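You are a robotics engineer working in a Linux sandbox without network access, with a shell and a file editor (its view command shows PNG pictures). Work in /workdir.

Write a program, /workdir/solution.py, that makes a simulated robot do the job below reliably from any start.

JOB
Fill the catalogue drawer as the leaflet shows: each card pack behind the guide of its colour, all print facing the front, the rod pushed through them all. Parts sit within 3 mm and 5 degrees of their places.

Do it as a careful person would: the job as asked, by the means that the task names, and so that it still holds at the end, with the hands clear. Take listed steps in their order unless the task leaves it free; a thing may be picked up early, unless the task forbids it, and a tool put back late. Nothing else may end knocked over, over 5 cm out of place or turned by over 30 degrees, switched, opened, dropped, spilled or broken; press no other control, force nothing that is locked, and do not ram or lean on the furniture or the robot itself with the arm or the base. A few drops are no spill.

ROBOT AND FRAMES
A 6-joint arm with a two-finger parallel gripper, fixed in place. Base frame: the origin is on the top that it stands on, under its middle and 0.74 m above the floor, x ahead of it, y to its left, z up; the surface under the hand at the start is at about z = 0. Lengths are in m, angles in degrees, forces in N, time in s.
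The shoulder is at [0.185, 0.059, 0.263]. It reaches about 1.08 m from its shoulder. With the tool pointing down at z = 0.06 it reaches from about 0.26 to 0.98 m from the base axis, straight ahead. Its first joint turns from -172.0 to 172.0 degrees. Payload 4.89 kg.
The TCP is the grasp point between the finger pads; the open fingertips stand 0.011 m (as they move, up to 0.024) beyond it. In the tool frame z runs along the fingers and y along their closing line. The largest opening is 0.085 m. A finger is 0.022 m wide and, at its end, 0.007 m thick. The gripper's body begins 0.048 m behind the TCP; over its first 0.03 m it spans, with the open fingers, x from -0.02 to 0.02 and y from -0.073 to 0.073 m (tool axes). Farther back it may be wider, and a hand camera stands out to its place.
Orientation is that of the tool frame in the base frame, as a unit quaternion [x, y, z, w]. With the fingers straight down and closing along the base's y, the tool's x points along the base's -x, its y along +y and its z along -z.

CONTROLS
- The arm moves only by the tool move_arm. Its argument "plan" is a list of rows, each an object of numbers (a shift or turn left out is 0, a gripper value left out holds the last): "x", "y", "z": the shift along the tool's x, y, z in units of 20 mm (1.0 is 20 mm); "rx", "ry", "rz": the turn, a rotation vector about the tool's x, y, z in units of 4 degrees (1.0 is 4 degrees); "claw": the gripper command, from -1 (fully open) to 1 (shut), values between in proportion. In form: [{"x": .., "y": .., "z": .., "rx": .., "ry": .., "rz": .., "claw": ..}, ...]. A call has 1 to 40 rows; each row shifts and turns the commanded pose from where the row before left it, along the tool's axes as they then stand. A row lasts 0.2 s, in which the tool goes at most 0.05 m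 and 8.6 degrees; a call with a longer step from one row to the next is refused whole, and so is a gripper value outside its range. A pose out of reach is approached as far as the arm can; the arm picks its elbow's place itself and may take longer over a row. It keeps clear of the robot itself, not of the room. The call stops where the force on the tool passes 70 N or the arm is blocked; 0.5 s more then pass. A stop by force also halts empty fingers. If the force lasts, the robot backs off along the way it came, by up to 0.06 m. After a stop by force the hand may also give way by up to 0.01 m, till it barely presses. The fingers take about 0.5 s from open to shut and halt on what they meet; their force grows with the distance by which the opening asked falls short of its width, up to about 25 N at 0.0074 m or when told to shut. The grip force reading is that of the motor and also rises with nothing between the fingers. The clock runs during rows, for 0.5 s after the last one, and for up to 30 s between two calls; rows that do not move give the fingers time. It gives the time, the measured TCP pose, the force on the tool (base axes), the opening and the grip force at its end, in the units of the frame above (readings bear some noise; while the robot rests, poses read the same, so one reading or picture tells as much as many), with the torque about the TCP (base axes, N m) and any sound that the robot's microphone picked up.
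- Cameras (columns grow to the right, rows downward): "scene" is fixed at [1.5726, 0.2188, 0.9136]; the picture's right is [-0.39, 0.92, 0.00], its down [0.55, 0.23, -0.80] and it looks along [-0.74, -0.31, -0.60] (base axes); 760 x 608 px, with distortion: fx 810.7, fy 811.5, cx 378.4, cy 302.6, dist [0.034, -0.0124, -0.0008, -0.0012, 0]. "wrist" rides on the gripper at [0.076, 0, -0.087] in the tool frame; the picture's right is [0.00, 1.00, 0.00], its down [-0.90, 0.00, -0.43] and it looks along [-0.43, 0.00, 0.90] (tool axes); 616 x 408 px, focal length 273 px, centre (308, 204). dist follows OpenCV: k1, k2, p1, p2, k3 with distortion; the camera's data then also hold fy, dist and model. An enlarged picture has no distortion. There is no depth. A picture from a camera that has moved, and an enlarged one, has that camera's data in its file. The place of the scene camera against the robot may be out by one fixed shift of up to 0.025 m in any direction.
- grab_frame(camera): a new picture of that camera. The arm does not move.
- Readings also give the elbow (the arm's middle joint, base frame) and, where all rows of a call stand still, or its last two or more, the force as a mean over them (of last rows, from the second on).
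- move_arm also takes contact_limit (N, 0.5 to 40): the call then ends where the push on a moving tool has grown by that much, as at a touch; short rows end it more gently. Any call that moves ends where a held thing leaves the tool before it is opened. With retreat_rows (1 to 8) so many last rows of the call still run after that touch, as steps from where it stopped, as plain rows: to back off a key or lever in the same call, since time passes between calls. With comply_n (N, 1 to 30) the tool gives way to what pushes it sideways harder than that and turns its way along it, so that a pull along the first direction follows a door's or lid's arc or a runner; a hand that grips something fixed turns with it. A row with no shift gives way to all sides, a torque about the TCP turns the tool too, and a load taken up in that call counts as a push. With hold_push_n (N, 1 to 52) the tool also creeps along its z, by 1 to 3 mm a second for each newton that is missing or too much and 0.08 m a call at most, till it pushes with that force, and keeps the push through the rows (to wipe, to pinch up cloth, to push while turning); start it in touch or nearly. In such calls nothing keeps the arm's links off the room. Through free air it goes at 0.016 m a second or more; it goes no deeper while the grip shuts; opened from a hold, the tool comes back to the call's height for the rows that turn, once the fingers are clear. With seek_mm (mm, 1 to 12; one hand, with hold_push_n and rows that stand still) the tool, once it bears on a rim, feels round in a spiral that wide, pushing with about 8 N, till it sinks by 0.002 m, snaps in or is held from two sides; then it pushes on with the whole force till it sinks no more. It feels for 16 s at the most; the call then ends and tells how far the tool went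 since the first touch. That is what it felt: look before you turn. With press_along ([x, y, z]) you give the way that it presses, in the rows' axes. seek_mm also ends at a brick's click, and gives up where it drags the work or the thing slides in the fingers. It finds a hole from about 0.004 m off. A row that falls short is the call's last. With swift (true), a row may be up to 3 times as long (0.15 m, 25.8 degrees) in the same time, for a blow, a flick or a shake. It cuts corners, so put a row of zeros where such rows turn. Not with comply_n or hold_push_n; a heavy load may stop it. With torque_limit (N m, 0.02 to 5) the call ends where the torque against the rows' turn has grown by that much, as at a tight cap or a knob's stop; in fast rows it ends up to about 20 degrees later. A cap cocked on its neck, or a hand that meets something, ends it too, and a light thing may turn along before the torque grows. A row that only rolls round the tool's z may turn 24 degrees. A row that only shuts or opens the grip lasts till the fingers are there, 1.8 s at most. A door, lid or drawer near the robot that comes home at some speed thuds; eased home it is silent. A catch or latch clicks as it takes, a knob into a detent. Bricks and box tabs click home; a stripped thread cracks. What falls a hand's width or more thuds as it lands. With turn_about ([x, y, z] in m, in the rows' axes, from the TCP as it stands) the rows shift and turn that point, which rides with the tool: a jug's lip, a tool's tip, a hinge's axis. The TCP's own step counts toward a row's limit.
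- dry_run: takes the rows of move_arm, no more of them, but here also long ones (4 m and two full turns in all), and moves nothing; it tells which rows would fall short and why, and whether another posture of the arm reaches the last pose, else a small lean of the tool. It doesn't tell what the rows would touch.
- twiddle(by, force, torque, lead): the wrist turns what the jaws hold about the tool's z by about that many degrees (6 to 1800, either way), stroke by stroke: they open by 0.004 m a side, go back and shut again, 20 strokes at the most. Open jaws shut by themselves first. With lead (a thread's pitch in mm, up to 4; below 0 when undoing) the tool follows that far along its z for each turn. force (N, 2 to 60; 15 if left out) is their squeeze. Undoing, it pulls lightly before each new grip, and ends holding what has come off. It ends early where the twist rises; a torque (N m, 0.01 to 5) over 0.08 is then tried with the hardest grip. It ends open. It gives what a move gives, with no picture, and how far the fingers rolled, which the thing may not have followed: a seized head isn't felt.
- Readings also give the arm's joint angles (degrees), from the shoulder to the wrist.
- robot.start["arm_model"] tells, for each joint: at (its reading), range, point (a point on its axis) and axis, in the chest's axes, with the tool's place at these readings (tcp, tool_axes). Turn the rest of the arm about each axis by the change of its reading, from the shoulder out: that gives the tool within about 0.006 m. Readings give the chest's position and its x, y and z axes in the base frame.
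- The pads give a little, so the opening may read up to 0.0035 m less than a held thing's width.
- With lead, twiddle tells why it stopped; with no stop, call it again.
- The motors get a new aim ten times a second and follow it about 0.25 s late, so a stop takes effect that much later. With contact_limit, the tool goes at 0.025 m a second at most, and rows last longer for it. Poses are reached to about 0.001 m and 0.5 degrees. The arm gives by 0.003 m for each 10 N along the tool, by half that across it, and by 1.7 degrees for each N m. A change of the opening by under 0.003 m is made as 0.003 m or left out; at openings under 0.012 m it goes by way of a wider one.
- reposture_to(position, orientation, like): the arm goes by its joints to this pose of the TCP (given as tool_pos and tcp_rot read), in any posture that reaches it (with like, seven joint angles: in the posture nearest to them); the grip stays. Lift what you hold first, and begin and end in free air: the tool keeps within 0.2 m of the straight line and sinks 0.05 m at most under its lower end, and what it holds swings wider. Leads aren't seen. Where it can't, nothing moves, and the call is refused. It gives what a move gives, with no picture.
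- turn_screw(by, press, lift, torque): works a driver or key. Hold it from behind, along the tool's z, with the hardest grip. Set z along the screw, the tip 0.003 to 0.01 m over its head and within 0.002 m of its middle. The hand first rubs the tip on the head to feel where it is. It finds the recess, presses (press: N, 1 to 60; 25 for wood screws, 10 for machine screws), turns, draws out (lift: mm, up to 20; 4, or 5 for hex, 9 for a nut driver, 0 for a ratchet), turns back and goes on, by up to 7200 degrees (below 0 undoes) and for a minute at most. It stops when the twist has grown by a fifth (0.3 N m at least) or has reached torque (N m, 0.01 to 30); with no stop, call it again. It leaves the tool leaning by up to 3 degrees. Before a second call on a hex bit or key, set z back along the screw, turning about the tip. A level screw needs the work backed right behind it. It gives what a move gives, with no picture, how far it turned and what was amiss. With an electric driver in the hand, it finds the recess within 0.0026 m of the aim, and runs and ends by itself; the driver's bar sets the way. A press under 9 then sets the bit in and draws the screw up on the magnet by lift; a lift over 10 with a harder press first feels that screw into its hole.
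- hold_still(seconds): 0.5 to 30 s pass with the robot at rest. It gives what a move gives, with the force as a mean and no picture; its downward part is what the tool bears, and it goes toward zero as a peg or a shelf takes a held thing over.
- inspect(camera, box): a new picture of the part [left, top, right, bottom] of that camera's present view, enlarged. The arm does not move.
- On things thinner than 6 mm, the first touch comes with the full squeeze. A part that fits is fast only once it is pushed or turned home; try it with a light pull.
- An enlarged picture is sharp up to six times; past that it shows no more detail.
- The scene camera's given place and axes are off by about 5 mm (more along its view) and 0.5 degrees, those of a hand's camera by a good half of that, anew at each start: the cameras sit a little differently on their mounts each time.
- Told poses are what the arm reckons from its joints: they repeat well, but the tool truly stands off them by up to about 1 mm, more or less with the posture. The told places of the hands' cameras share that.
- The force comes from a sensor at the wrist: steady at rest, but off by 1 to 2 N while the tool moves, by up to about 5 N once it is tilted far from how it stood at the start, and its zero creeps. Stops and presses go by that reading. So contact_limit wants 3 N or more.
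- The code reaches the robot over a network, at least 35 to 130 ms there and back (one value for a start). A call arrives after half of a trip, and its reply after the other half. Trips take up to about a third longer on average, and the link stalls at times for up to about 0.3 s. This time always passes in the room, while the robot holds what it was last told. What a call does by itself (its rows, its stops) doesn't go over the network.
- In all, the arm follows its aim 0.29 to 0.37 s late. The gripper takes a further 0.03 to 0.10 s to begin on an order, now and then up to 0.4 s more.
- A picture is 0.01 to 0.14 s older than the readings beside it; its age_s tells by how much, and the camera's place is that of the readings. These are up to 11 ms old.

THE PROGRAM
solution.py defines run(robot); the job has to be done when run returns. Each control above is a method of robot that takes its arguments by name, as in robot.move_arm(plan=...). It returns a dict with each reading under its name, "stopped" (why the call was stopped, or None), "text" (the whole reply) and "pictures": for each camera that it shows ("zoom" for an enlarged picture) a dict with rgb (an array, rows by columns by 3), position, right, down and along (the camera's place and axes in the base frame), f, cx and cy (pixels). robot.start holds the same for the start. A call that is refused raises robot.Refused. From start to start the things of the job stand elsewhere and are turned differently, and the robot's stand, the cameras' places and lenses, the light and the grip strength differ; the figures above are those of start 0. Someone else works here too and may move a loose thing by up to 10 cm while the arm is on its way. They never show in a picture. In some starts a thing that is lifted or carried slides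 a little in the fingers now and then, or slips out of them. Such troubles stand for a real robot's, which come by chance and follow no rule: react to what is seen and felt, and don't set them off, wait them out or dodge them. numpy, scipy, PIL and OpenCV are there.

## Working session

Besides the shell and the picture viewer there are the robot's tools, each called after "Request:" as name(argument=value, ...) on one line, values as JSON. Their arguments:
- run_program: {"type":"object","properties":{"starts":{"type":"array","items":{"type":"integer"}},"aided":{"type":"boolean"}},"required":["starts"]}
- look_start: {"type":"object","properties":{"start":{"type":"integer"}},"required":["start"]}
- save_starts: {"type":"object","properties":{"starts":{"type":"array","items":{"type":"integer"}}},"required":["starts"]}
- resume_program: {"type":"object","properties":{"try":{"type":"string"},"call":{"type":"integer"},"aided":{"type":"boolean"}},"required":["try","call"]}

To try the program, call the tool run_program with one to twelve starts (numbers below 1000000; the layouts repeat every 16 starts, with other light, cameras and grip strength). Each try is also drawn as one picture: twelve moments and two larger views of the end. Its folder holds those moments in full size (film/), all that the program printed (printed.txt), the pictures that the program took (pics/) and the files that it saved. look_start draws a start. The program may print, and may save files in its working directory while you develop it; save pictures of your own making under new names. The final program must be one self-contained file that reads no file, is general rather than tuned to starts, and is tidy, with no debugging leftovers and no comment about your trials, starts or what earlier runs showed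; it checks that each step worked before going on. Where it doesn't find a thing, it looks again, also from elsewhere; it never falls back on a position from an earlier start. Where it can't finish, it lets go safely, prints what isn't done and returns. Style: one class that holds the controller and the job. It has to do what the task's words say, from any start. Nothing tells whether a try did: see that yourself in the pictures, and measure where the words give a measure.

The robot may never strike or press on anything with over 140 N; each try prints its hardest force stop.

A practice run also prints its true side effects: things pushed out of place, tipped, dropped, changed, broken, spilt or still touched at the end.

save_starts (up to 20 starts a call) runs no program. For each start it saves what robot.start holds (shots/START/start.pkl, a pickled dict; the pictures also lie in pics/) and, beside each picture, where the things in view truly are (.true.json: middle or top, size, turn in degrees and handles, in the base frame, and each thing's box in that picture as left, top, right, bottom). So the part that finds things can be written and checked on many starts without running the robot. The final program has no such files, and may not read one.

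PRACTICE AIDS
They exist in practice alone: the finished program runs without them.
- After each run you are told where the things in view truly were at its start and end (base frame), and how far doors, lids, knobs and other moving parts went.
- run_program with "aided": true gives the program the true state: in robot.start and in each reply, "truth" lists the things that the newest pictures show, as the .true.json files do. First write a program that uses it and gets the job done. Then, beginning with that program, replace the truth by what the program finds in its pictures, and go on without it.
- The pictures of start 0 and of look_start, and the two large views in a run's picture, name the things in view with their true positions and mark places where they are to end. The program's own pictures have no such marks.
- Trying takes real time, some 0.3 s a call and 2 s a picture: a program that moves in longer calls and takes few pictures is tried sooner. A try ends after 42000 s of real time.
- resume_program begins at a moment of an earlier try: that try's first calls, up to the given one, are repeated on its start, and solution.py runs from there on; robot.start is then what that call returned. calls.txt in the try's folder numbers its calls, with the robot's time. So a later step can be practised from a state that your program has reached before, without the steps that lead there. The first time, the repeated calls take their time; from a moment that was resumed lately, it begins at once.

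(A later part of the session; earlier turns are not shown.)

```bash
cd /workdir && ls . dev src runs && wc -l src/*.py && cat src/a.py
```

```text
.:
__pycache__
dev
pics
runs
shots
solution.py
src
start0

dev:
base0.py
debug.py
fit0.py
lg.sh
mk.sh
mont.py
off.py
res.py
tri.py
truth.py
x1.py
x2.py
x3.py

runs:
002_start9
003_start9
004_start9
005_start9
006_start6
007_start0
007_start9
008_start8
009_start8
010_start8
011_start8
012_start9
013_start9

src:
a.py
b.py
c.py
d.py
main.py
   635 src/a.py
   195 src/b.py
   150 src/c.py
   146 src/d.py
  1126 src/main.py
  2252 total
"""Fill the catalogue drawer as its leaflet shows and push the rod through.

Things are found by their colour and outline, then measured by fitting the edges of a model to
enlarged pictures. Poses are 4x4 matrices in the base frame; lengths are in m, angles in degrees.
A thing's frame has x along its length and z up. Print faces -y; the drawer's front and the
rod's knob are at +x.
"""
import itertools
from types import SimpleNamespace

import cv2
import numpy as np
from numpy.linalg import inv, norm
from scipy.ndimage import distance_transform_edt
from scipy.optimize import linear_sum_assignment
from scipy.spatial.transform import Rotation

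# ---------------------------------------------------------------------------------- geometry


def frames(steps):
    """Poses from rows of (x, y, z, rx, ry, rz): a shift and a rotation vector."""
    steps = np.asarray(steps, float)
    poses = np.tile(np.eye(4), (len(steps), 1, 1))
    poses[:, :3, :3] = Rotation.from_rotvec(np.radians(steps[:, 3:])).as_matrix()
    poses[:, :3, 3] = steps[:, :3]
    return poses


def frame(x=0, y=0, z=0, rx=0, ry=0, rz=0):
    return frames([(x, y, z, rx, ry, rz)])[0]


def between(first, second):
    """The (x, y, z, rx, ry, rz) that leads from one pose to another, in the first one's axes."""
    step = inv(first) @ second
    return np.r_[step[:3, 3], np.degrees(Rotation.from_matrix(step[:3, :3]).as_rotvec())]


def apply(pose, points):
    return np.asarray(points, float) @ pose[:3, :3].T + pose[:3, 3]


def apply_all(poses, points):
    return np.asarray(points, float) @ poses[:, :3, :3].transpose(0, 2, 1) + poses[:, None, :3, 3]


def raised(pose, height):
    return frame(z=height) @ pose


def heading(pose):
    return np.degrees(np.arctan2(pose[1, 0], pose[0, 0]))


def level(pose):
    """The pose of a thing that stands on the table, without the errors in height and tilt."""
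    return frame(*pose[:2, 3], rz=heading(pose))


def unit(vectors):
    return vectors / np.maximum(norm(vectors, axis=-1, keepdims=True), 1e-12)


def boxes_mm(*extents):
    """Boxes as (lower corner, upper corner), from (x0, x1, y0, y1, z0, z1) in mm."""
    return np.sort(np.array(extents, float).reshape(-1, 3, 2)).transpose(0, 2, 1) / 1000


def corners(box):
    return np.array(list(itertools.product(*box.T)))


def box_distance(points, boxes):
    """Signed distance from each point to the nearest box."""
    out = np.maximum(boxes[:, 0] - points[..., None, :], points[..., None, :] - boxes[:, 1])
    return (norm(np.maximum(out, 0), axis=-1) + np.minimum(out.max(-1), 0)).min(-1)


def behind(points, eye, boxes):
    """Which points the boxes hide from the eye."""
    ray = (eye - points)[:, None]
    ray = np.where(abs(ray) < 1e-9, 1e-9, ray)
    first = (boxes[:, 0] + 2e-5 - points[:, None]) / ray
    second = (boxes[:, 1] - 2e-5 - points[:, None]) / ray
    enter, leave = np.minimum(first, second).max(2), np.maximum(first, second).min(2)
    return ((leave > enter) & (leave > 1e-4) & (enter < 1)).any(1)


# ------------------------------------------------------------------------------------ shapes


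def solid(boxes, spacing):
    """A union of boxes, with short pieces of its creases as (x, y, z, radius) at both ends."""
    starts, axes = [], []
    for (low, high), axis, i, j in itertools.product(boxes, range(3), (0, 1), (0, 1)):
        count = max(1, round((high - low)[axis] / spacing))
        for share in (np.arange(count) + 0.5) / count:
            starts.append(low + (high - low) * np.roll([share, i, j], axis))
            axes.append(axis)
    starts, axes, eye = np.array(starts), np.array(axes), np.eye(3)
    filled = sum(box_distance(starts + 5e-5 * (i * eye[axes - 1] + j * eye[axes - 2]), boxes) < 0
                 for i in (-1, 1) for j in (-1, 1))
    crease = filled % 2 == 1
    starts = np.c_[starts, np.zeros(len(starts))][crease]
    return SimpleNamespace(boxes=boxes, starts=starts, ends=starts + 1e-3 * np.eye(4)[axes[crease]],
                           bounds=np.array([boxes[:, 0].min(0), boxes[:, 1].max(0)]))


def turned(boxes, *sections):
    """A shape that is round about x, from sections (x0, radius0, x1, radius1, pieces) in mm."""
    starts, ends = [], []
    for (x0, r0, x1, r1, count), side in itertools.product(sections, (-1, 1)):
        first, last = np.array([[x0, 0, 0, side * r0], [x1, 0, 0, side * r1]]) / 1000
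        for share in (np.arange(count) + 0.5) / count:
            starts.append(first + share * (last - first))
            ends.append(starts[-1] + 1e-3 * unit(last - first))
    return SimpleNamespace(boxes=boxes, starts=np.array(starts), ends=np.array(ends),
                           bounds=np.array([boxes[:, 0].min(0), boxes[:, 1].max(0)]))


def patch(length, width, place, gap=0.009):
    """Points on a flat rectangle and on a ring round it, to be matched with a colour."""
    along, across = np.linspace(-0.45, 0.45, 7) * length, np.linspace(-0.35, 0.35, 3) * width
    ring = [(x, side * (width / 2 + gap), 0) for x in along for side in (-1, 1)]
    ring += [(side * (length / 2 + gap), y, 0) for y in across for side in (-1, 1)]
    return SimpleNamespace(inside=apply(place, [(x, y, 0) for x in along for y in across]),
                           ring=apply(place, ring), middle=place[:3, 3],
                           cell=np.clip(width / 5, 0.004, 0.025))


# The leaflet's steps fill the drawer from its back to its front in this order.
ORDER = ("orange", "white", "blue", "yellow", "pink", "green")
TAB = dict(orange=0.0425, white=0.0, blue=-0.0425, yellow=0.0425, pink=0.0, green=-0.0425)
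PITCH = 0.033
GROOVES = -0.0765 + PITCH * np.arange(6)
FLOOR, RIM, FRONT_TOP, FRONT_FACE, HOLE_HEIGHT = 0.006, 0.0523, 0.088, 0.1102, 0.019
PACK_HEIGHT, BOARD_HEIGHT, TAB_HEIGHT = 0.075, 0.076, 0.096
ROD_TIP, ROD_COLLAR, ROD_END = -0.126, 0.101, 0.126
ROD_IN_CRADLE = frame(x=-0.02, z=0.0225)
SLOTS = [frame(x, y, 0.005) for x in (-0.08, 0.08) for y in (-0.03, 0, 0.03)]
PIVOT = frame(x=-0.05)
PAGE = frame(z=0.135, rx=59.5)

SEATS = {"rod": frame(x=FRONT_FACE - ROD_COLLAR, z=HOLE_HEIGHT)}
SEATS.update({f"{c} pack": frame(x - PITCH / 2, 0, FLOOR, rz=90) for c, x in zip(ORDER, GROOVES)})
SEATS.update({f"{c} guide": frame(x, 0, FLOOR, rz=90) for c, x in zip(ORDER, GROOVES)})


def drawer_boxes():
    breaks = np.r_[-108, (1000 * GROOVES[:, None] + [-2.1, 2.1]).ravel(), 94.4].reshape(-1, 2)
    ribs = [(x0, x1, 64 * side, 68 * side, 6, 52.3) for x0, x1 in breaks for side in (-1, 1)]
    return boxes_mm((-118, -108, -73, 73, 0, 52.3), (94.4, 110.2, -77, 77, 0, 88),
                    (-108, 94.4, -68, 68, 0, 6), (-108, 94.4, 68, 73, 0, 52.3),
                    (-108, 94.4, -73, -68, 0, 52.3), *ribs)


SHAPES = {
    "drawer": solid(drawer_boxes(), 0.005),
    "stand": solid(boxes_mm((-156, 156, -45, 45, 0, 22)), 0.005),
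    "cradle": solid(boxes_mm((-85, 85, -18, 18, 0, 8),
                             *[(64 * i, 76 * i, 3 * j, 12 * j, 8, 26)
                               for i in (-1, 1) for j in (-1, 1)]), 0.004),
    "rod": turned(boxes_mm((-118, 101, -1.7, 1.7, -1.7, 1.7), (110, 126, -6, 6, -6, 6)),
                  (-126, 0.4, -118.5, 2.5, 6), (-118, 2.5, 99, 2.5, 55), (102, 5, 106, 5, 2),
                  (107, 5.5, 110, 8.5, 3), (111, 8.7, 123, 8.7, 5)),
}
SHAPES.update({f"{c} pack": solid(boxes_mm((-62.5, 62.5, -12, 12, 0, 75)), 0.003) for c in ORDER})
SHAPES.update({f"{c} guide": solid(boxes_mm((-67, 67, -1.5, 1.5, 0, 76),
                                            (1e3 * x - 21, 1e3 * x + 21, -1.5, 1.5, 76, 96)), 0.003)
               for c, x in TAB.items()})
LEAFLET_BOXES = boxes_mm((-210, 210, -152, 152, -100, 0))
PACKS, GUIDES = [f"{c} pack" for c in ORDER], [f"{c} guide" for c in ORDER]
PARTS = [name for step in zip(PACKS, GUIDES) for name in step]
THICKNESS = {"rod": 0.005, **dict.fromkeys(PACKS, 0.024), **dict.fromkeys(GUIDES, 0.003)}
CARRY_HEIGHT = 0.12
ABOUT = frame(rz=180)

# How far a pose may be off, as (x, y, z, rx, ry, rz) in the thing's own axes.
ON_TABLE = np.array([0.005, 0.005, 0.0003, 0.1, 0.1, 3])
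IN_SLOT = np.array([0.002, 0.0015, 0.0005, 1, 0.3, 0.7])
IN_FINGERS = np.array([0.003, 0.0005, 0.003, 0.5, 3, 0.5])
IN_SEAT = np.array([0.001, 0.0015, 0.002, 1, 1, 1])
GOOD_MATCH = 0.6
FAINT = 0.13

PATCHES = {
    "drawer": patch(0.228, 0.148, frame(x=-0.004, z=RIM), 0.014),
    "stand": patch(0.312, 0.09, frame(z=0.022), 0.012),
    "cradle": patch(0.17, 0.036, frame(z=0.008)),
    "leaflet": patch(0.42, 0.3, PAGE, 0.02),
    "pack": patch(0.125, 0.024, frame(z=PACK_HEIGHT)),
}

# Colours, with the table taken as grey of brightness 1:
# hue, hue tolerance, least and most saturation, least brightness.
COLOURS = {
    "orange pack": (27, 12, 0.35, 1.1, 1.45), "orange guide": (17, 8, 0.62, 1.1, 0.4),
    "white pack": (0, 360, -1, 0.14, 1.4), "white guide": (0, 360, -1, 0.16, 1.25),
    "blue pack": (216, 20, 0.19, 1.1, 0.9), "blue guide": (220, 20, 0.45, 1.1, 0.4),
    "yellow pack": (53, 11, 0.3, 1.1, 1.1), "yellow guide": (47, 9, 0.6, 1.1, 0.5),
    "pink pack": (342, 22, 0.14, 1.1, 1.25), "pink guide": (340, 18, 0.42, 1.1, 0.5),
    "green pack": (128, 35, 0.15, 1.1, 0.9), "green guide": (138, 30, 0.33, 1.1, 0.3),
    "drawer": (0, 360, 0.2, 1.1, 0.2), "stand": (0, 360, 0.25, 1.1, 0.2),
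    "cradle": (36, 16, 0.25, 1.1, 0.5), "leaflet": (0, 360, -1, 0.12, 1.3),
}

# ------------------------------------------------------------------------------------- robot

FINGERTIP = 0.0238
SURVEY_HEIGHT = 0.33
DOWN = frame(rx=180)
SHOULDER = np.array([0.06, 0, 0.263])
UPPER_ARM, FOREARM, WRIST_SIDE, WRIST_AHEAD, WRIST_TO_TCP = 0.425, 0.392, 0.1333, 0.0997, 0.242
ROBOT_BOXES = boxes_mm((-150, 155, -215, 150, 55, 100), (-130, 140, -110, 110, 0, 200),
                       (-120, -60, -198, -138, 100, 900))
# Spheres (x, y, z, radius) round the gripper's body, its camera and the last link.
HAND_SPHERES = np.array([(0, 0, -80, 35), (0, 42, -62, 22), (0, -42, -62, 22), (-35, 0, -72, 26),
                         (78, 0, -98, 24), (0, 0, -125, 45), (0, 0, -180, 45),
                         (0, 0, -242, 52)]) / 1000


def hand_boxes(opening):
    """What the gripper hides from a camera, in the tool frame."""
    half = 500 * opening
    tip = np.interp(half, [12, 30, 42.5], [24, 19, 11])
    fingers = [box for side in (-1, 1) for box in (
        (-12.5, 12.5, side * (half + 0.1), side * (half + 16), tip - 50, tip + 1),
        (-21, 21, side * min(half - 2, 22), side * (half + 50), -75, tip - 40))]
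    return boxes_mm((-40, 30, -42, 42, -300, -68), (-55, -20, -25, 25, -110, -48), *fingers)


def pinch(x, z, tilt=0, turn=0):
    """The tool's pose, in a thing's frame, with the fingertips on both its faces at (x, z)."""
    return frame(x, 0, z, ry=tilt) @ frame(rz=turn) @ DOWN @ frame(z=-FINGERTIP)


def posture(poses):
    """First joint, elbow bend, last joint and spheres round the wrist, for tool poses."""
    along, across = poses[:, :3, 2], poses[:, :3, 0]
    wrist = poses[:, :3, 3] - WRIST_TO_TCP * along - SHOULDER
    radius = np.maximum(norm(wrist[:, :2], axis=1), WRIST_SIDE)
    first = np.arctan2(wrist[:, 1], wrist[:, 0]) - np.arcsin(WRIST_SIDE / radius)
    side = np.c_[-np.sin(first), np.cos(first), 0 * first]
    back = unit(np.cross(side, along))
    forearm_end = wrist + WRIST_AHEAD * back - WRIST_SIDE * side
    cosine = ((forearm_end ** 2).sum(1) - UPPER_ARM ** 2 - FOREARM ** 2) / (2 * UPPER_ARM * FOREARM)
    last = np.arctan2((np.cross(back, across) * along).sum(1), (back * across).sum(1))
    spheres = SHOULDER + np.stack([forearm_end + d * side for d in (-0.01, 0.06, WRIST_SIDE)], 1)
    return SimpleNamespace(first=np.degrees(first), last=np.degrees(last), spheres=spheres,
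                           elbow=np.degrees(np.arccos(np.clip(cosine, -1, 1))))


def reachable(*poses):
    joints = posture(np.array(poses))
    return bool(((joints.elbow > 17) & (joints.elbow < 162.5) & (abs(joints.last) < 171)).all())


def sweep(start, goal, pace=0.045):
    """Poses along a straight line, turning the way that keeps the last joint in its range."""
    joints = posture(np.array([start, goal]))
    spin = np.diff(joints.first - joints.last)[0]
    rest = between(frame(rz=spin) @ start, goal)[3:]
    shift = goal[:3, 3] - start[:3, 3]
    turn_pace = min(8.0, 400 * pace)
    count = int(np.ceil(max(norm(shift) / pace, (abs(spin) + norm(rest)) / turn_pace, 0.5)))
    share = np.arange(1, count + 1)[:, None] / count
    poses = frames(share * [0, 0, 0, 0, 0, spin]) @ start @ frames(share * np.r_[0, 0, 0, rest])
    poses[:, :3, 3] = start[:3, 3] + share * shift
    return poses


# ---------------------------------------------------------------------------------- pictures


def project(view, points):
    """Pixels of points that are given in the camera's axes."""
    return points[..., :2] / np.maximum(points[..., 2:], 1e-3) * view.focal + view.centre


def in_picture(view, pixels, margin):
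    return ((pixels > margin) & (pixels < view.size - 1 - margin)).all(-1)


def sample(image, pixels):
    return cv2.remap(image, pixels.astype(np.float32), None, cv2.INTER_LINEAR,
                     borderMode=cv2.BORDER_REPLICATE)


def scan_edges(view, to_camera, starts, ends, span):
    """Look for edges on a line across each piece of a model's edge, span to either side.

    Gives the steps along that line in pixels, the clarity (0 to 1) and exact place of the edge at
    each step, and how many pixels the piece moves with each number of its pose and the camera's.
    """
    local = apply(to_camera, starts)
    pixels = project(view, local)
    tangents = unit(project(view, apply(to_camera, ends)) - pixels)
    normals = tangents @ [[0, 1], [-1, 0]]
    scale = view.focal / np.maximum(local[:, 2], 0.02)
    count = np.ceil(2 * max(span * scale.mean(), 2)) + 2
    steps = 0.5 * np.arange(-count, count + 1)
    line = pixels[:, None] + steps[:, None] * normals[:, None]
    profile = sum(sample(view.image, line + d * tangents[:, None]) for d in (-1.5, 0, 1.5)) / 3
    contrast = norm(profile[:, 2:] - profile[:, :-2], axis=2)
    before, peak, after = contrast[:, :-2], contrast[:, 1:-1], contrast[:, 2:]
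    fine = np.clip(0.25 * (before - after) / np.minimum(before - 2 * peak + after, -1e-6), -1, 1)
    plane = np.c_[normals, -(normals * (pixels - view.centre)).sum(1) / view.focal]
    own = plane @ to_camera[:3, :3]
    slopes = np.c_[own, np.radians(np.cross(starts, own)), -plane, np.radians(np.cross(plane, local))]
    return SimpleNamespace(steps=steps[2:-2], places=steps[2:-2] + fine, scale=scale.mean(),
< truncated lines 366-417 >
...   self.camera_in_tool = inv(self.tool) @ self.lenses["wrist"].told
        scene = self.lenses["scene"].told
        self.middle = scene[:2, 3] + scene[:2, 2] * (0.05 - scene[2, 3]) / scene[2, 2]
        self.grey = {}
        self.poses = {}
        self.leaflet = None
        self.seated = []

    # ------------------------------------------------------------------------------- motion

    def read(self, reply):
        self.tool = np.eye(4)
        self.tool[:3, :3] = Rotation.from_quat(reply["tcp_rot"]).as_matrix()
        self.tool[:3, 3] = reply["tool_pos"]
        self.opening = reply["gripper_width"]
        self.force = np.array(reply["wrist_force"])
        if self.held:
            self.poses[self.held] = self.tool @ self.in_hand
            if self.opening < 0.4 * THICKNESS[self.held]:
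                name, self.held = self.held, None
                self.lose(name, "slipped out of the fingers")

    def lose(self, name, how="isn't where it was"):
        """Forget where a thing is, so that it is searched for, and break off the step."""
        self.poses.pop(name, None)
        raise RuntimeError(f"the {name} {how}")

    def follow(self, path, **options):
        """Run through the poses; tell whether the arm got to the end without a stop."""
        for begin in range(0, len(path), 39):
            poses = np.array([self.aim, *path[begin:begin + 39]])
            rows = [between(a, b) / [0.02, 0.02, 0.02, 4, 4, 4] for a, b in zip(poses, poses[1:])]
            plan = [dict(zip(("x", "y", "z", "rx", "ry", "rz"), map(float, row))) for row in rows]
            reply = self.robot.move_arm(plan=plan + [{"x": 0.0}], **options)
            self.read(reply)
            self.aim = poses[-1]
            miss = between(self.aim, self.tool)
            if reply["stopped"] or norm(miss[:3]) > 0.008 or norm(miss[3:]) > 3:
                line = np.concatenate([sweep(a, b, 0.0005) for a, b in zip(poses, poses[1:])])
                off = norm((line - self.tool)[:, :3, 3], axis=1) + norm(line - self.tool, axis=(1, 2)) / 20
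                self.aim = line[off.argmin()] if off.min() < 0.0025 else self.tool
                return False
            # The commanded pose isn't told: let its estimate drift toward the readings.
            if norm(self.force) < 5:
                self.aim = self.aim @ frame(*0.1 * miss)
        return True

    def move(self, goal, pace=0.045, **options):
        return self.follow(sweep(self.aim, goal, pace), **options)

    def feel(self, legs, limit=4):
        """Go through (pose, pace) legs, ending at a touch; tell whether nothing was touched."""
        starts = [self.aim] + [pose for pose, _ in legs]
        path = np.concatenate([sweep(a, b, pace) for a, (b, pace) in zip(starts, legs)])
        return self.follow(path, contact_limit=limit)

    def grip(self, opening):
        self.read(self.robot.move_arm(plan=[{"claw": float(np.clip(1 - opening / 0.0425, -1, 1))}]))

    def obstacles(self, ignore=()):
        found = [(np.eye(4), ROBOT_BOXES)]
        if self.leaflet is not None:
            found.append((self.leaflet @ PAGE, LEAFLET_BOXES))
        return found + [(pose, SHAPES[name].boxes[:5]) for name, pose in self.poses.items()
                        if name != self.held and name not in ignore]

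    def room(self, points, ignore=()):
        """Distance from each point to the nearest known thing."""
        return np.min([box_distance(apply(inv(pose), points), boxes)
                       for pose, boxes in self.obstacles(ignore)], axis=0)

    def clearance(self, poses, ignore=(), opening=None, bare=False):
        """For each tool pose, the room left round the wrist, the hand and what it holds."""
        half = (self.opening if opening is None else opening) / 2
        fingers = [(x, side * (half + r), z, r) for side in (-1, 1) for x in (-0.007, 0.007)
                   for z, r in ((0.0202, 0.0036), (0.009, 0.007), (-0.008, 0.007), (-0.028, 0.013))]
        spheres = np.r_[HAND_SPHERES, fingers]
        if self.held and not bare:
            outline = SHAPES[self.held].starts
            outline = outline[::len(outline) // 40]
            spheres = np.r_[spheres, np.c_[apply(self.in_hand, outline[:, :3]), abs(outline[:, 3])]]
        centres = np.concatenate([apply_all(poses, spheres[:, :3]), posture(poses).spheres], axis=1)
        return (self.room(centres, ignore) - np.r_[spheres[:, 3], 0.05, 0.05, 0.05]).min(1)

    def route(self, goal):
        """A short path to the goal that keeps clear of what is known."""
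        def through(detours):
            stops = [self.aim] + [frame(*shift) @ line[int(share * (len(line) - 1))]
                                  for share, shift in zip((0.15, 0.5, 0.85), detours)] + [goal]
            return list(zip(stops, stops[1:]))

        def rate(legs):
            poses = np.concatenate([sweep(a, b, 0.015) for a, b in legs])
            if not reachable(*poses[len(poses) // 10:]):
                return np.inf, -1
            gaps = self.clearance(poses)
            length = norm(np.diff(poses[:, :3, 3], axis=0), axis=1).sum()
            return length + 0.3 * (np.maximum(1 - gaps / 0.02, 0) ** 3).sum(), gaps.min()

        line = sweep(self.aim, goal, 0.01)
        best, detours = [(self.aim, goal)], np.zeros((3, 3))
        cost, gap = rate(best)
        wanted = min(0.018, self.clearance(np.array([self.aim, goal])).min() - 0.002)
        for trial in range(400):
            if gap >= wanted and trial % 80 == 0:
                break
            shake = self.random.normal(size=(3, 3)) + self.random.normal(size=3)
            other = detours + shake * self.random.choice([0.008, 0.02, 0.05])
            other[:, 2] = abs(other[:, 2])
            rating = rate(through(other))
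            if rating[0] < cost:
                (cost, gap), best, detours = rating, through(other), other
        if gap < min(wanted, 0.001):
            raise RuntimeError("there is no clear way for the arm")
        return np.concatenate([sweep(a, b, 0.035 if self.held else 0.045) for a, b in best])

    def travel(self, goal):
        if not self.follow(self.route(goal)):
            raise RuntimeError("the arm was stopped on its way")

    def rise(self, height, pace=0.02):
        """Go straight up till the TCP is at that height, drawing in where the reach ends."""
        goal = raised(self.aim, max(height - self.aim[2, 3], 0))
        return self.move(self.within_reach(goal), pace)

    @staticmethod
    def within_reach(pose):
        """The pose, shifted toward or away from the robot as far as the elbow needs."""
        outward = unit((pose[:3, 3] - SHOULDER) * [1, 1, 0])
        for _ in range(100):
            elbow = posture(pose[None]).elbow[0]
            if 18 < elbow < 162:
                break
            pose = frame(*0.004 * outward * np.sign(elbow - 90)) @ pose
        return pose

    # --------------------------------------------------------------------------- perception

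    def as_view(self, camera, picture):
        told = np.eye(4)
        axes = np.array([picture["right"], picture["down"], picture["along"]]).T
        told[:3, :3] = Rotation.from_matrix(axes).as_matrix()
        told[:3, 3] = picture["position"]
        rgb = cv2.GaussianBlur(np.asarray(picture["rgb"], np.float32), (0, 0), 0.7)
        return SimpleNamespace(camera=camera, told=told, focal=picture["f"], rgb=rgb,
                               centre=np.array([picture["cx"], picture["cy"]]) - 0.5,
                               size=np.array(rgb.shape[1::-1]), image=16 * np.sqrt(rgb + 10),
                               tool=self.tool, hand=hand_boxes(self.opening))

    def eye(self, view):
        return view.told @ self.mounts[view.camera]

    def wide_view(self):
        return self.as_view("wrist", self.robot.grab_frame(camera="wrist")["pictures"]["wrist"])

    def close_view(self, camera, points, margin=0.015):
        """An enlarged picture that takes in the points."""
        lens = self.lenses[camera]
        told = lens.told if camera == "scene" else self.tool @ self.camera_in_tool
        local = apply(inv(told @ self.mounts[camera]), points)
        pixels = np.clip(project(lens, local), 0, lens.size)
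        extent = np.ptp(pixels, axis=0) + 2 * margin * lens.focal / abs(local[:, 2].mean())
        half = lens.size / 2 * np.clip((extent / lens.size).max(), 1 / 6, 0.98)
        middle = np.clip((pixels.min(0) + pixels.max(0)) / 2, half, lens.size - half)
        box = [int(round(v)) for v in (*middle - half, *middle + half)]
        return self.as_view(camera, self.robot.inspect(camera=camera, box=box)["pictures"]["zoom"])

    def outline(self, name):
        return apply(self.poses[name], corners(SHAPES[name].bounds))

    def hidden(self, view, points, name, pose):
        """Which points are covered by the hand, by the thing itself or by its neighbours."""
        eye = self.eye(view)[:3, 3]
        covers = [(view.tool, view.hand), (pose, SHAPES[name].boxes), (np.eye(4), ROBOT_BOXES)]
        covers += [(other, SHAPES[key].boxes) for key, other in self.poses.items()
                   if key != name and norm(other[:2, 3] - pose[:2, 3]) < 0.35]
        return np.any([behind(apply(inv(at), points), apply(inv(at), eye), boxes)
                       for at, boxes in covers], axis=0)

    def visible_edges(self, view, name, pose):
        """Both ends of the pieces of a thing's edges that the view shows, in the thing's frame."""
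        shape, to_camera = SHAPES[name], inv(self.eye(view)) @ pose
        aside = unit(np.cross([1, 0, 0], inv(to_camera)[:3, 3]))
        starts, ends = (p[:, :3] + p[:, 3:] * aside for p in (shape.starts, shape.ends))
        local = apply(to_camera, starts)
        slant = norm(np.cross(unit(local), unit(apply(to_camera, ends) - local)), axis=1)
        shown = in_picture(view, project(view, local), 4) & (slant > 0.35)
        shown[shown] = ~self.hidden(view, apply(pose, starts[shown]), name, pose)
        return starts[shown], ends[shown]

    def scan(self, views, edges, pose, span):
        return [scan_edges(view, inv(self.eye(view)) @ pose, starts, ends, span)
                for view, (starts, ends) in zip(views, edges) if len(starts)]

    def hunt(self, scans, free, total):
        """Of many random changes, in units of free, the one that brings most edges near edges."""
        changes = self.random.normal(size=(3000, 12)) * np.linspace(0, 2, 3000)[:, None] ** 0.5
        gaps = [distance_transform_edt(scan.clarity < 0.6, sampling=(1e4, 0.5)) for scan in scans]
        typical = np.mean([norm(scan.slopes * free, axis=1).mean() / scan.scale for scan in scans])
        for tolerance in np.geomspace(0.0008 + 0.25 * typical, 0.0005, 7):
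            score = -0.003 * ((total + changes) ** 2).sum(1)
            for scan, gap, share in zip(scans, gaps, importance(scans, free)):
                merit = np.exp(-0.5 * (gap / scan.scale / tolerance) ** 2)
                merit -= 0.5 * merit.mean(1, keepdims=True)
                step = np.rint(2 * (changes @ (scan.slopes * free).T - scan.steps[0])).astype(int)
                score += merit[scan.pieces, np.clip(step, 0, len(scan.steps) - 1)] @ share
            best = changes[np.argsort(-score)[:50]]
            leaps = np.where(self.random.random((1500, 12)) < 0.1, 2, 0.7 * tolerance / typical)
            changes = np.repeat(best, 30, axis=0) + self.random.normal(size=(1500, 12)) * leaps
        return best[0]

    def measure(self, views, name, guess, spread, play=np.zeros(6)):
        """Fit a thing's edges to the views; give its pose and the share of its edges that show.

        spread tells how far each of the pose's six numbers may be off. With play, which tells
        the same of the camera on its mount, that is fitted too.
        """
        free, total = np.r_[spread, play], np.zeros(12)
        free[3] *= name != "rod"
        camera, pose, match = views[0].camera, guess, 0.0
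        for span in (None, None, None, 0.0015, 0.001, 0.001, 0.001, 0.001):
            if span != 0.001:
                edges = [self.visible_edges(view, name, pose) for view in views]
            scans = self.scan(views, edges, pose, span or 0.01 + 3.5 * free[[0, 1, 2, 6]].max())
            if not scans:
                return guess, 0.0
            if span is None:
                step = self.hunt(scans, free, total)
            else:
                step, match = settle(scans, free, total)
            total += step
            pose = pose @ frame(*(free * step)[:6])
            self.mounts[camera] = self.mounts[camera] @ frame(*(free * step)[6:])
        return pose, match

    def colour_maps(self, views, name):
        return [colour_map(view, self.grey[view.camera], name) for view in views]

    def colours_at(self, views, maps, points):
        """The colour maps' values at the points: one layer for each view, NaN where unseen."""
        layers = []
        for view, values in zip(views, maps):
            pixels = project(view, apply(inv(self.eye(view)), points))
            column, row = np.moveaxis(np.clip(pixels + 0.5, 0, view.size - 1).astype(int), -1, 0)
            layers.append(np.where(in_picture(view, pixels, 0), values[row, column], np.nan))
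        return np.array(layers)

    def coloured(self, views, maps, points):
        layers = self.colours_at(views, maps, points)
        return np.nansum(layers, axis=0) / (np.isfinite(layers).sum(0) + 0.05)

    def search(self, views, name, face, middle, extent, keep_out=()):
        """Where on the table a face of the thing's colour is, with other colours round it."""
        def rate(places):
            poses = frames(places) @ frame(*-face.middle[:2])
            ring = np.fmin.reduce(self.colours_at(views, maps, apply_all(poses, face.ring)))
            inside = self.coloured(views, maps, apply_all(poses, face.inside))
            return inside.mean(1) - np.nan_to_num(ring, nan=0.5).mean(1)

        maps = self.colour_maps(views, name)
        axes = [np.arange(c - e, c + e, face.cell) for c, e in zip(middle, extent)]
        cells = np.array(list(itertools.product(*axes, face.middle[2:])))
        merit = self.coloured(views, maps, cells)
        for pose, boxes in keep_out:
            merit[box_distance(apply(inv(pose), cells), boxes) < 0.005] = 0
        cells = cells[np.argsort(-merit)[:np.clip((merit > 0.45).sum(), 1, 1500)]]
        places = np.array([(x, y, 0, 0, 0, yaw) for x, y, _ in cells for yaw in range(0, 360, 10)])
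        scores = np.concatenate([rate(part) for part in np.array_split(places, 12)])
        for size in (1, 0.6, 0.3):
            places = np.repeat(places[np.argsort(-scores)[:20]], 40, axis=0)
            places += self.random.normal(size=places.shape) * size * [face.cell, face.cell, 0, 0, 0, 5]
            scores = rate(places)
        return frame(*places[scores.argmax()]) @ frame(*-face.middle[:2]), scores.max()
```

```bash
cd /workdir && sed -n 290,385p src/a.py
```

```text
def scan_edges(view, to_camera, starts, ends, span):
    """Look for edges on a line across each piece of a model's edge, span to either side.

    Gives the steps along that line in pixels, the clarity (0 to 1) and exact place of the edge at
    each step, and how many pixels the piece moves with each number of its pose and the camera's.
    """
    local = apply(to_camera, starts)
    pixels = project(view, local)
    tangents = unit(project(view, apply(to_camera, ends)) - pixels)
    normals = tangents @ [[0, 1], [-1, 0]]
    scale = view.focal / np.maximum(local[:, 2], 0.02)
    count = np.ceil(2 * max(span * scale.mean(), 2)) + 2
    steps = 0.5 * np.arange(-count, count + 1)
    line = pixels[:, None] + steps[:, None] * normals[:, None]
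    profile = sum(sample(view.image, line + d * tangents[:, None]) for d in (-1.5, 0, 1.5)) / 3
    contrast = norm(profile[:, 2:] - profile[:, :-2], axis=2)
    before, peak, after = contrast[:, :-2], contrast[:, 1:-1], contrast[:, 2:]
    fine = np.clip(0.25 * (before - after) / np.minimum(before - 2 * peak + after, -1e-6), -1, 1)
    plane = np.c_[normals, -(normals * (pixels - view.centre)).sum(1) / view.focal]
    own = plane @ to_camera[:3, :3]
    slopes = np.c_[own, np.radians(np.cross(starts, own)), -plane, np.radians(np.cross(plane, local))]
    return SimpleNamespace(steps=steps[2:-2], places=steps[2:-2] + fine, scale=scale.mean(),
                           clarity=((peak >= after) & (peak > before)) * np.clip(peak / 6 - 0.5, 0, 1),
                           slopes=slopes * scale[:, None], pieces=np.arange(len(starts)))


def importance(scans, free):
    """Each piece's share in fixing the pose: a short end may count as much as a long side."""
    slopes = [scan.slopes * free / scan.scale / 0.001 for scan in scans]
    every = np.concatenate(slopes)
    doubt = inv(every.T @ every / len(every) + 0.3 * np.eye(12))
    shares = [(part @ doubt * part).sum(1) + 0.5 for part in slopes]
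    return [part / sum(map(np.sum, shares)) for part in shares]


def settle(scans, free, total):
    """A robust least-squares step onto the nearest edges, and the share that lie on one."""
    normal, pull, match = np.eye(12), -total, 0.0
    for scan, share in zip(scans, importance(scans, free)):
        best = scan.pieces, (scan.clarity / (1 + (2 * scan.places / scan.steps[0]) ** 2)).argmax(1)
        offsets, clarity = scan.places[best], scan.clarity[best]
        noise = np.hypot(0.4, 0.00015 * scan.scale)
        match += share @ (clarity * np.exp(-0.5 * (offsets / (noise + 0.0005 * scan.scale)) ** 2))
        weights = clarity / (1 + (offsets / noise / 2) ** 2) ** 2 * min(1, 40 / len(offsets))
        slopes = scan.slopes * free / noise
        normal = normal + slopes.T @ (weights[:, None] * slopes)
        pull = pull + slopes.T @ (weights * offsets / noise)
    return np.linalg.solve(normal, pull), match


def colour_map(view, grey, name):
    """How well each pixel has a thing's colour (0 to 1); NaN on the robot's dark parts."""
    hue, saturation, value = cv2.split(cv2.cvtColor(view.rgb / grey, cv2.COLOR_RGB2HSV))
    middle, tolerance, least, most, brightness = COLOURS[name]
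    margin = np.minimum.reduce([(tolerance - abs((hue - middle + 180) % 360 - 180)) / 6,
                                (saturation - least) / 0.08, (most - saturation) / 0.08,
                                (value / brightness - 1) / 0.2])
    return np.where((value < 0.55) & (saturation < 0.25), np.nan, np.clip(margin + 0.5, 0, 1))


class DrawerJob:
    """The arm's controller, what it knows of the table, and the steps of the job."""

    def __init__(self, robot):
        self.robot = robot
        self.random = np.random.default_rng(0)
        self.held = None
        self.in_hand = None
        self.read(robot.start)
        self.aim = self.tool
        self.mounts = {"wrist": np.eye(4), "scene": np.eye(4)}
        self.lenses = {name: self.as_view(name, robot.start["pictures"][name])
                       for name in self.mounts}
        self.camera_in_tool = inv(self.tool) @ self.lenses["wrist"].told
        scene = self.lenses["scene"].told
        self.middle = scene[:2, 3] + scene[:2, 2] * (0.05 - scene[2, 3]) / scene[2, 2]
        self.grey = {}
        self.poses = {}
        self.leaflet = None
        self.seated = []

    # ------------------------------------------------------------------------------- motion

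    def read(self, reply):
        self.tool = np.eye(4)
        self.tool[:3, :3] = Rotation.from_quat(reply["tcp_rot"]).as_matrix()
        self.tool[:3, 3] = reply["tool_pos"]
        self.opening = reply["gripper_width"]
        self.force = np.array(reply["wrist_force"])
        if self.held:
            self.poses[self.held] = self.tool @ self.in_hand
            if self.opening < 0.4 * THICKNESS[self.held]:
                name, self.held = self.held, None
                self.lose(name, "slipped out of the fingers")

    def lose(self, name, how="isn't where it was"):
```

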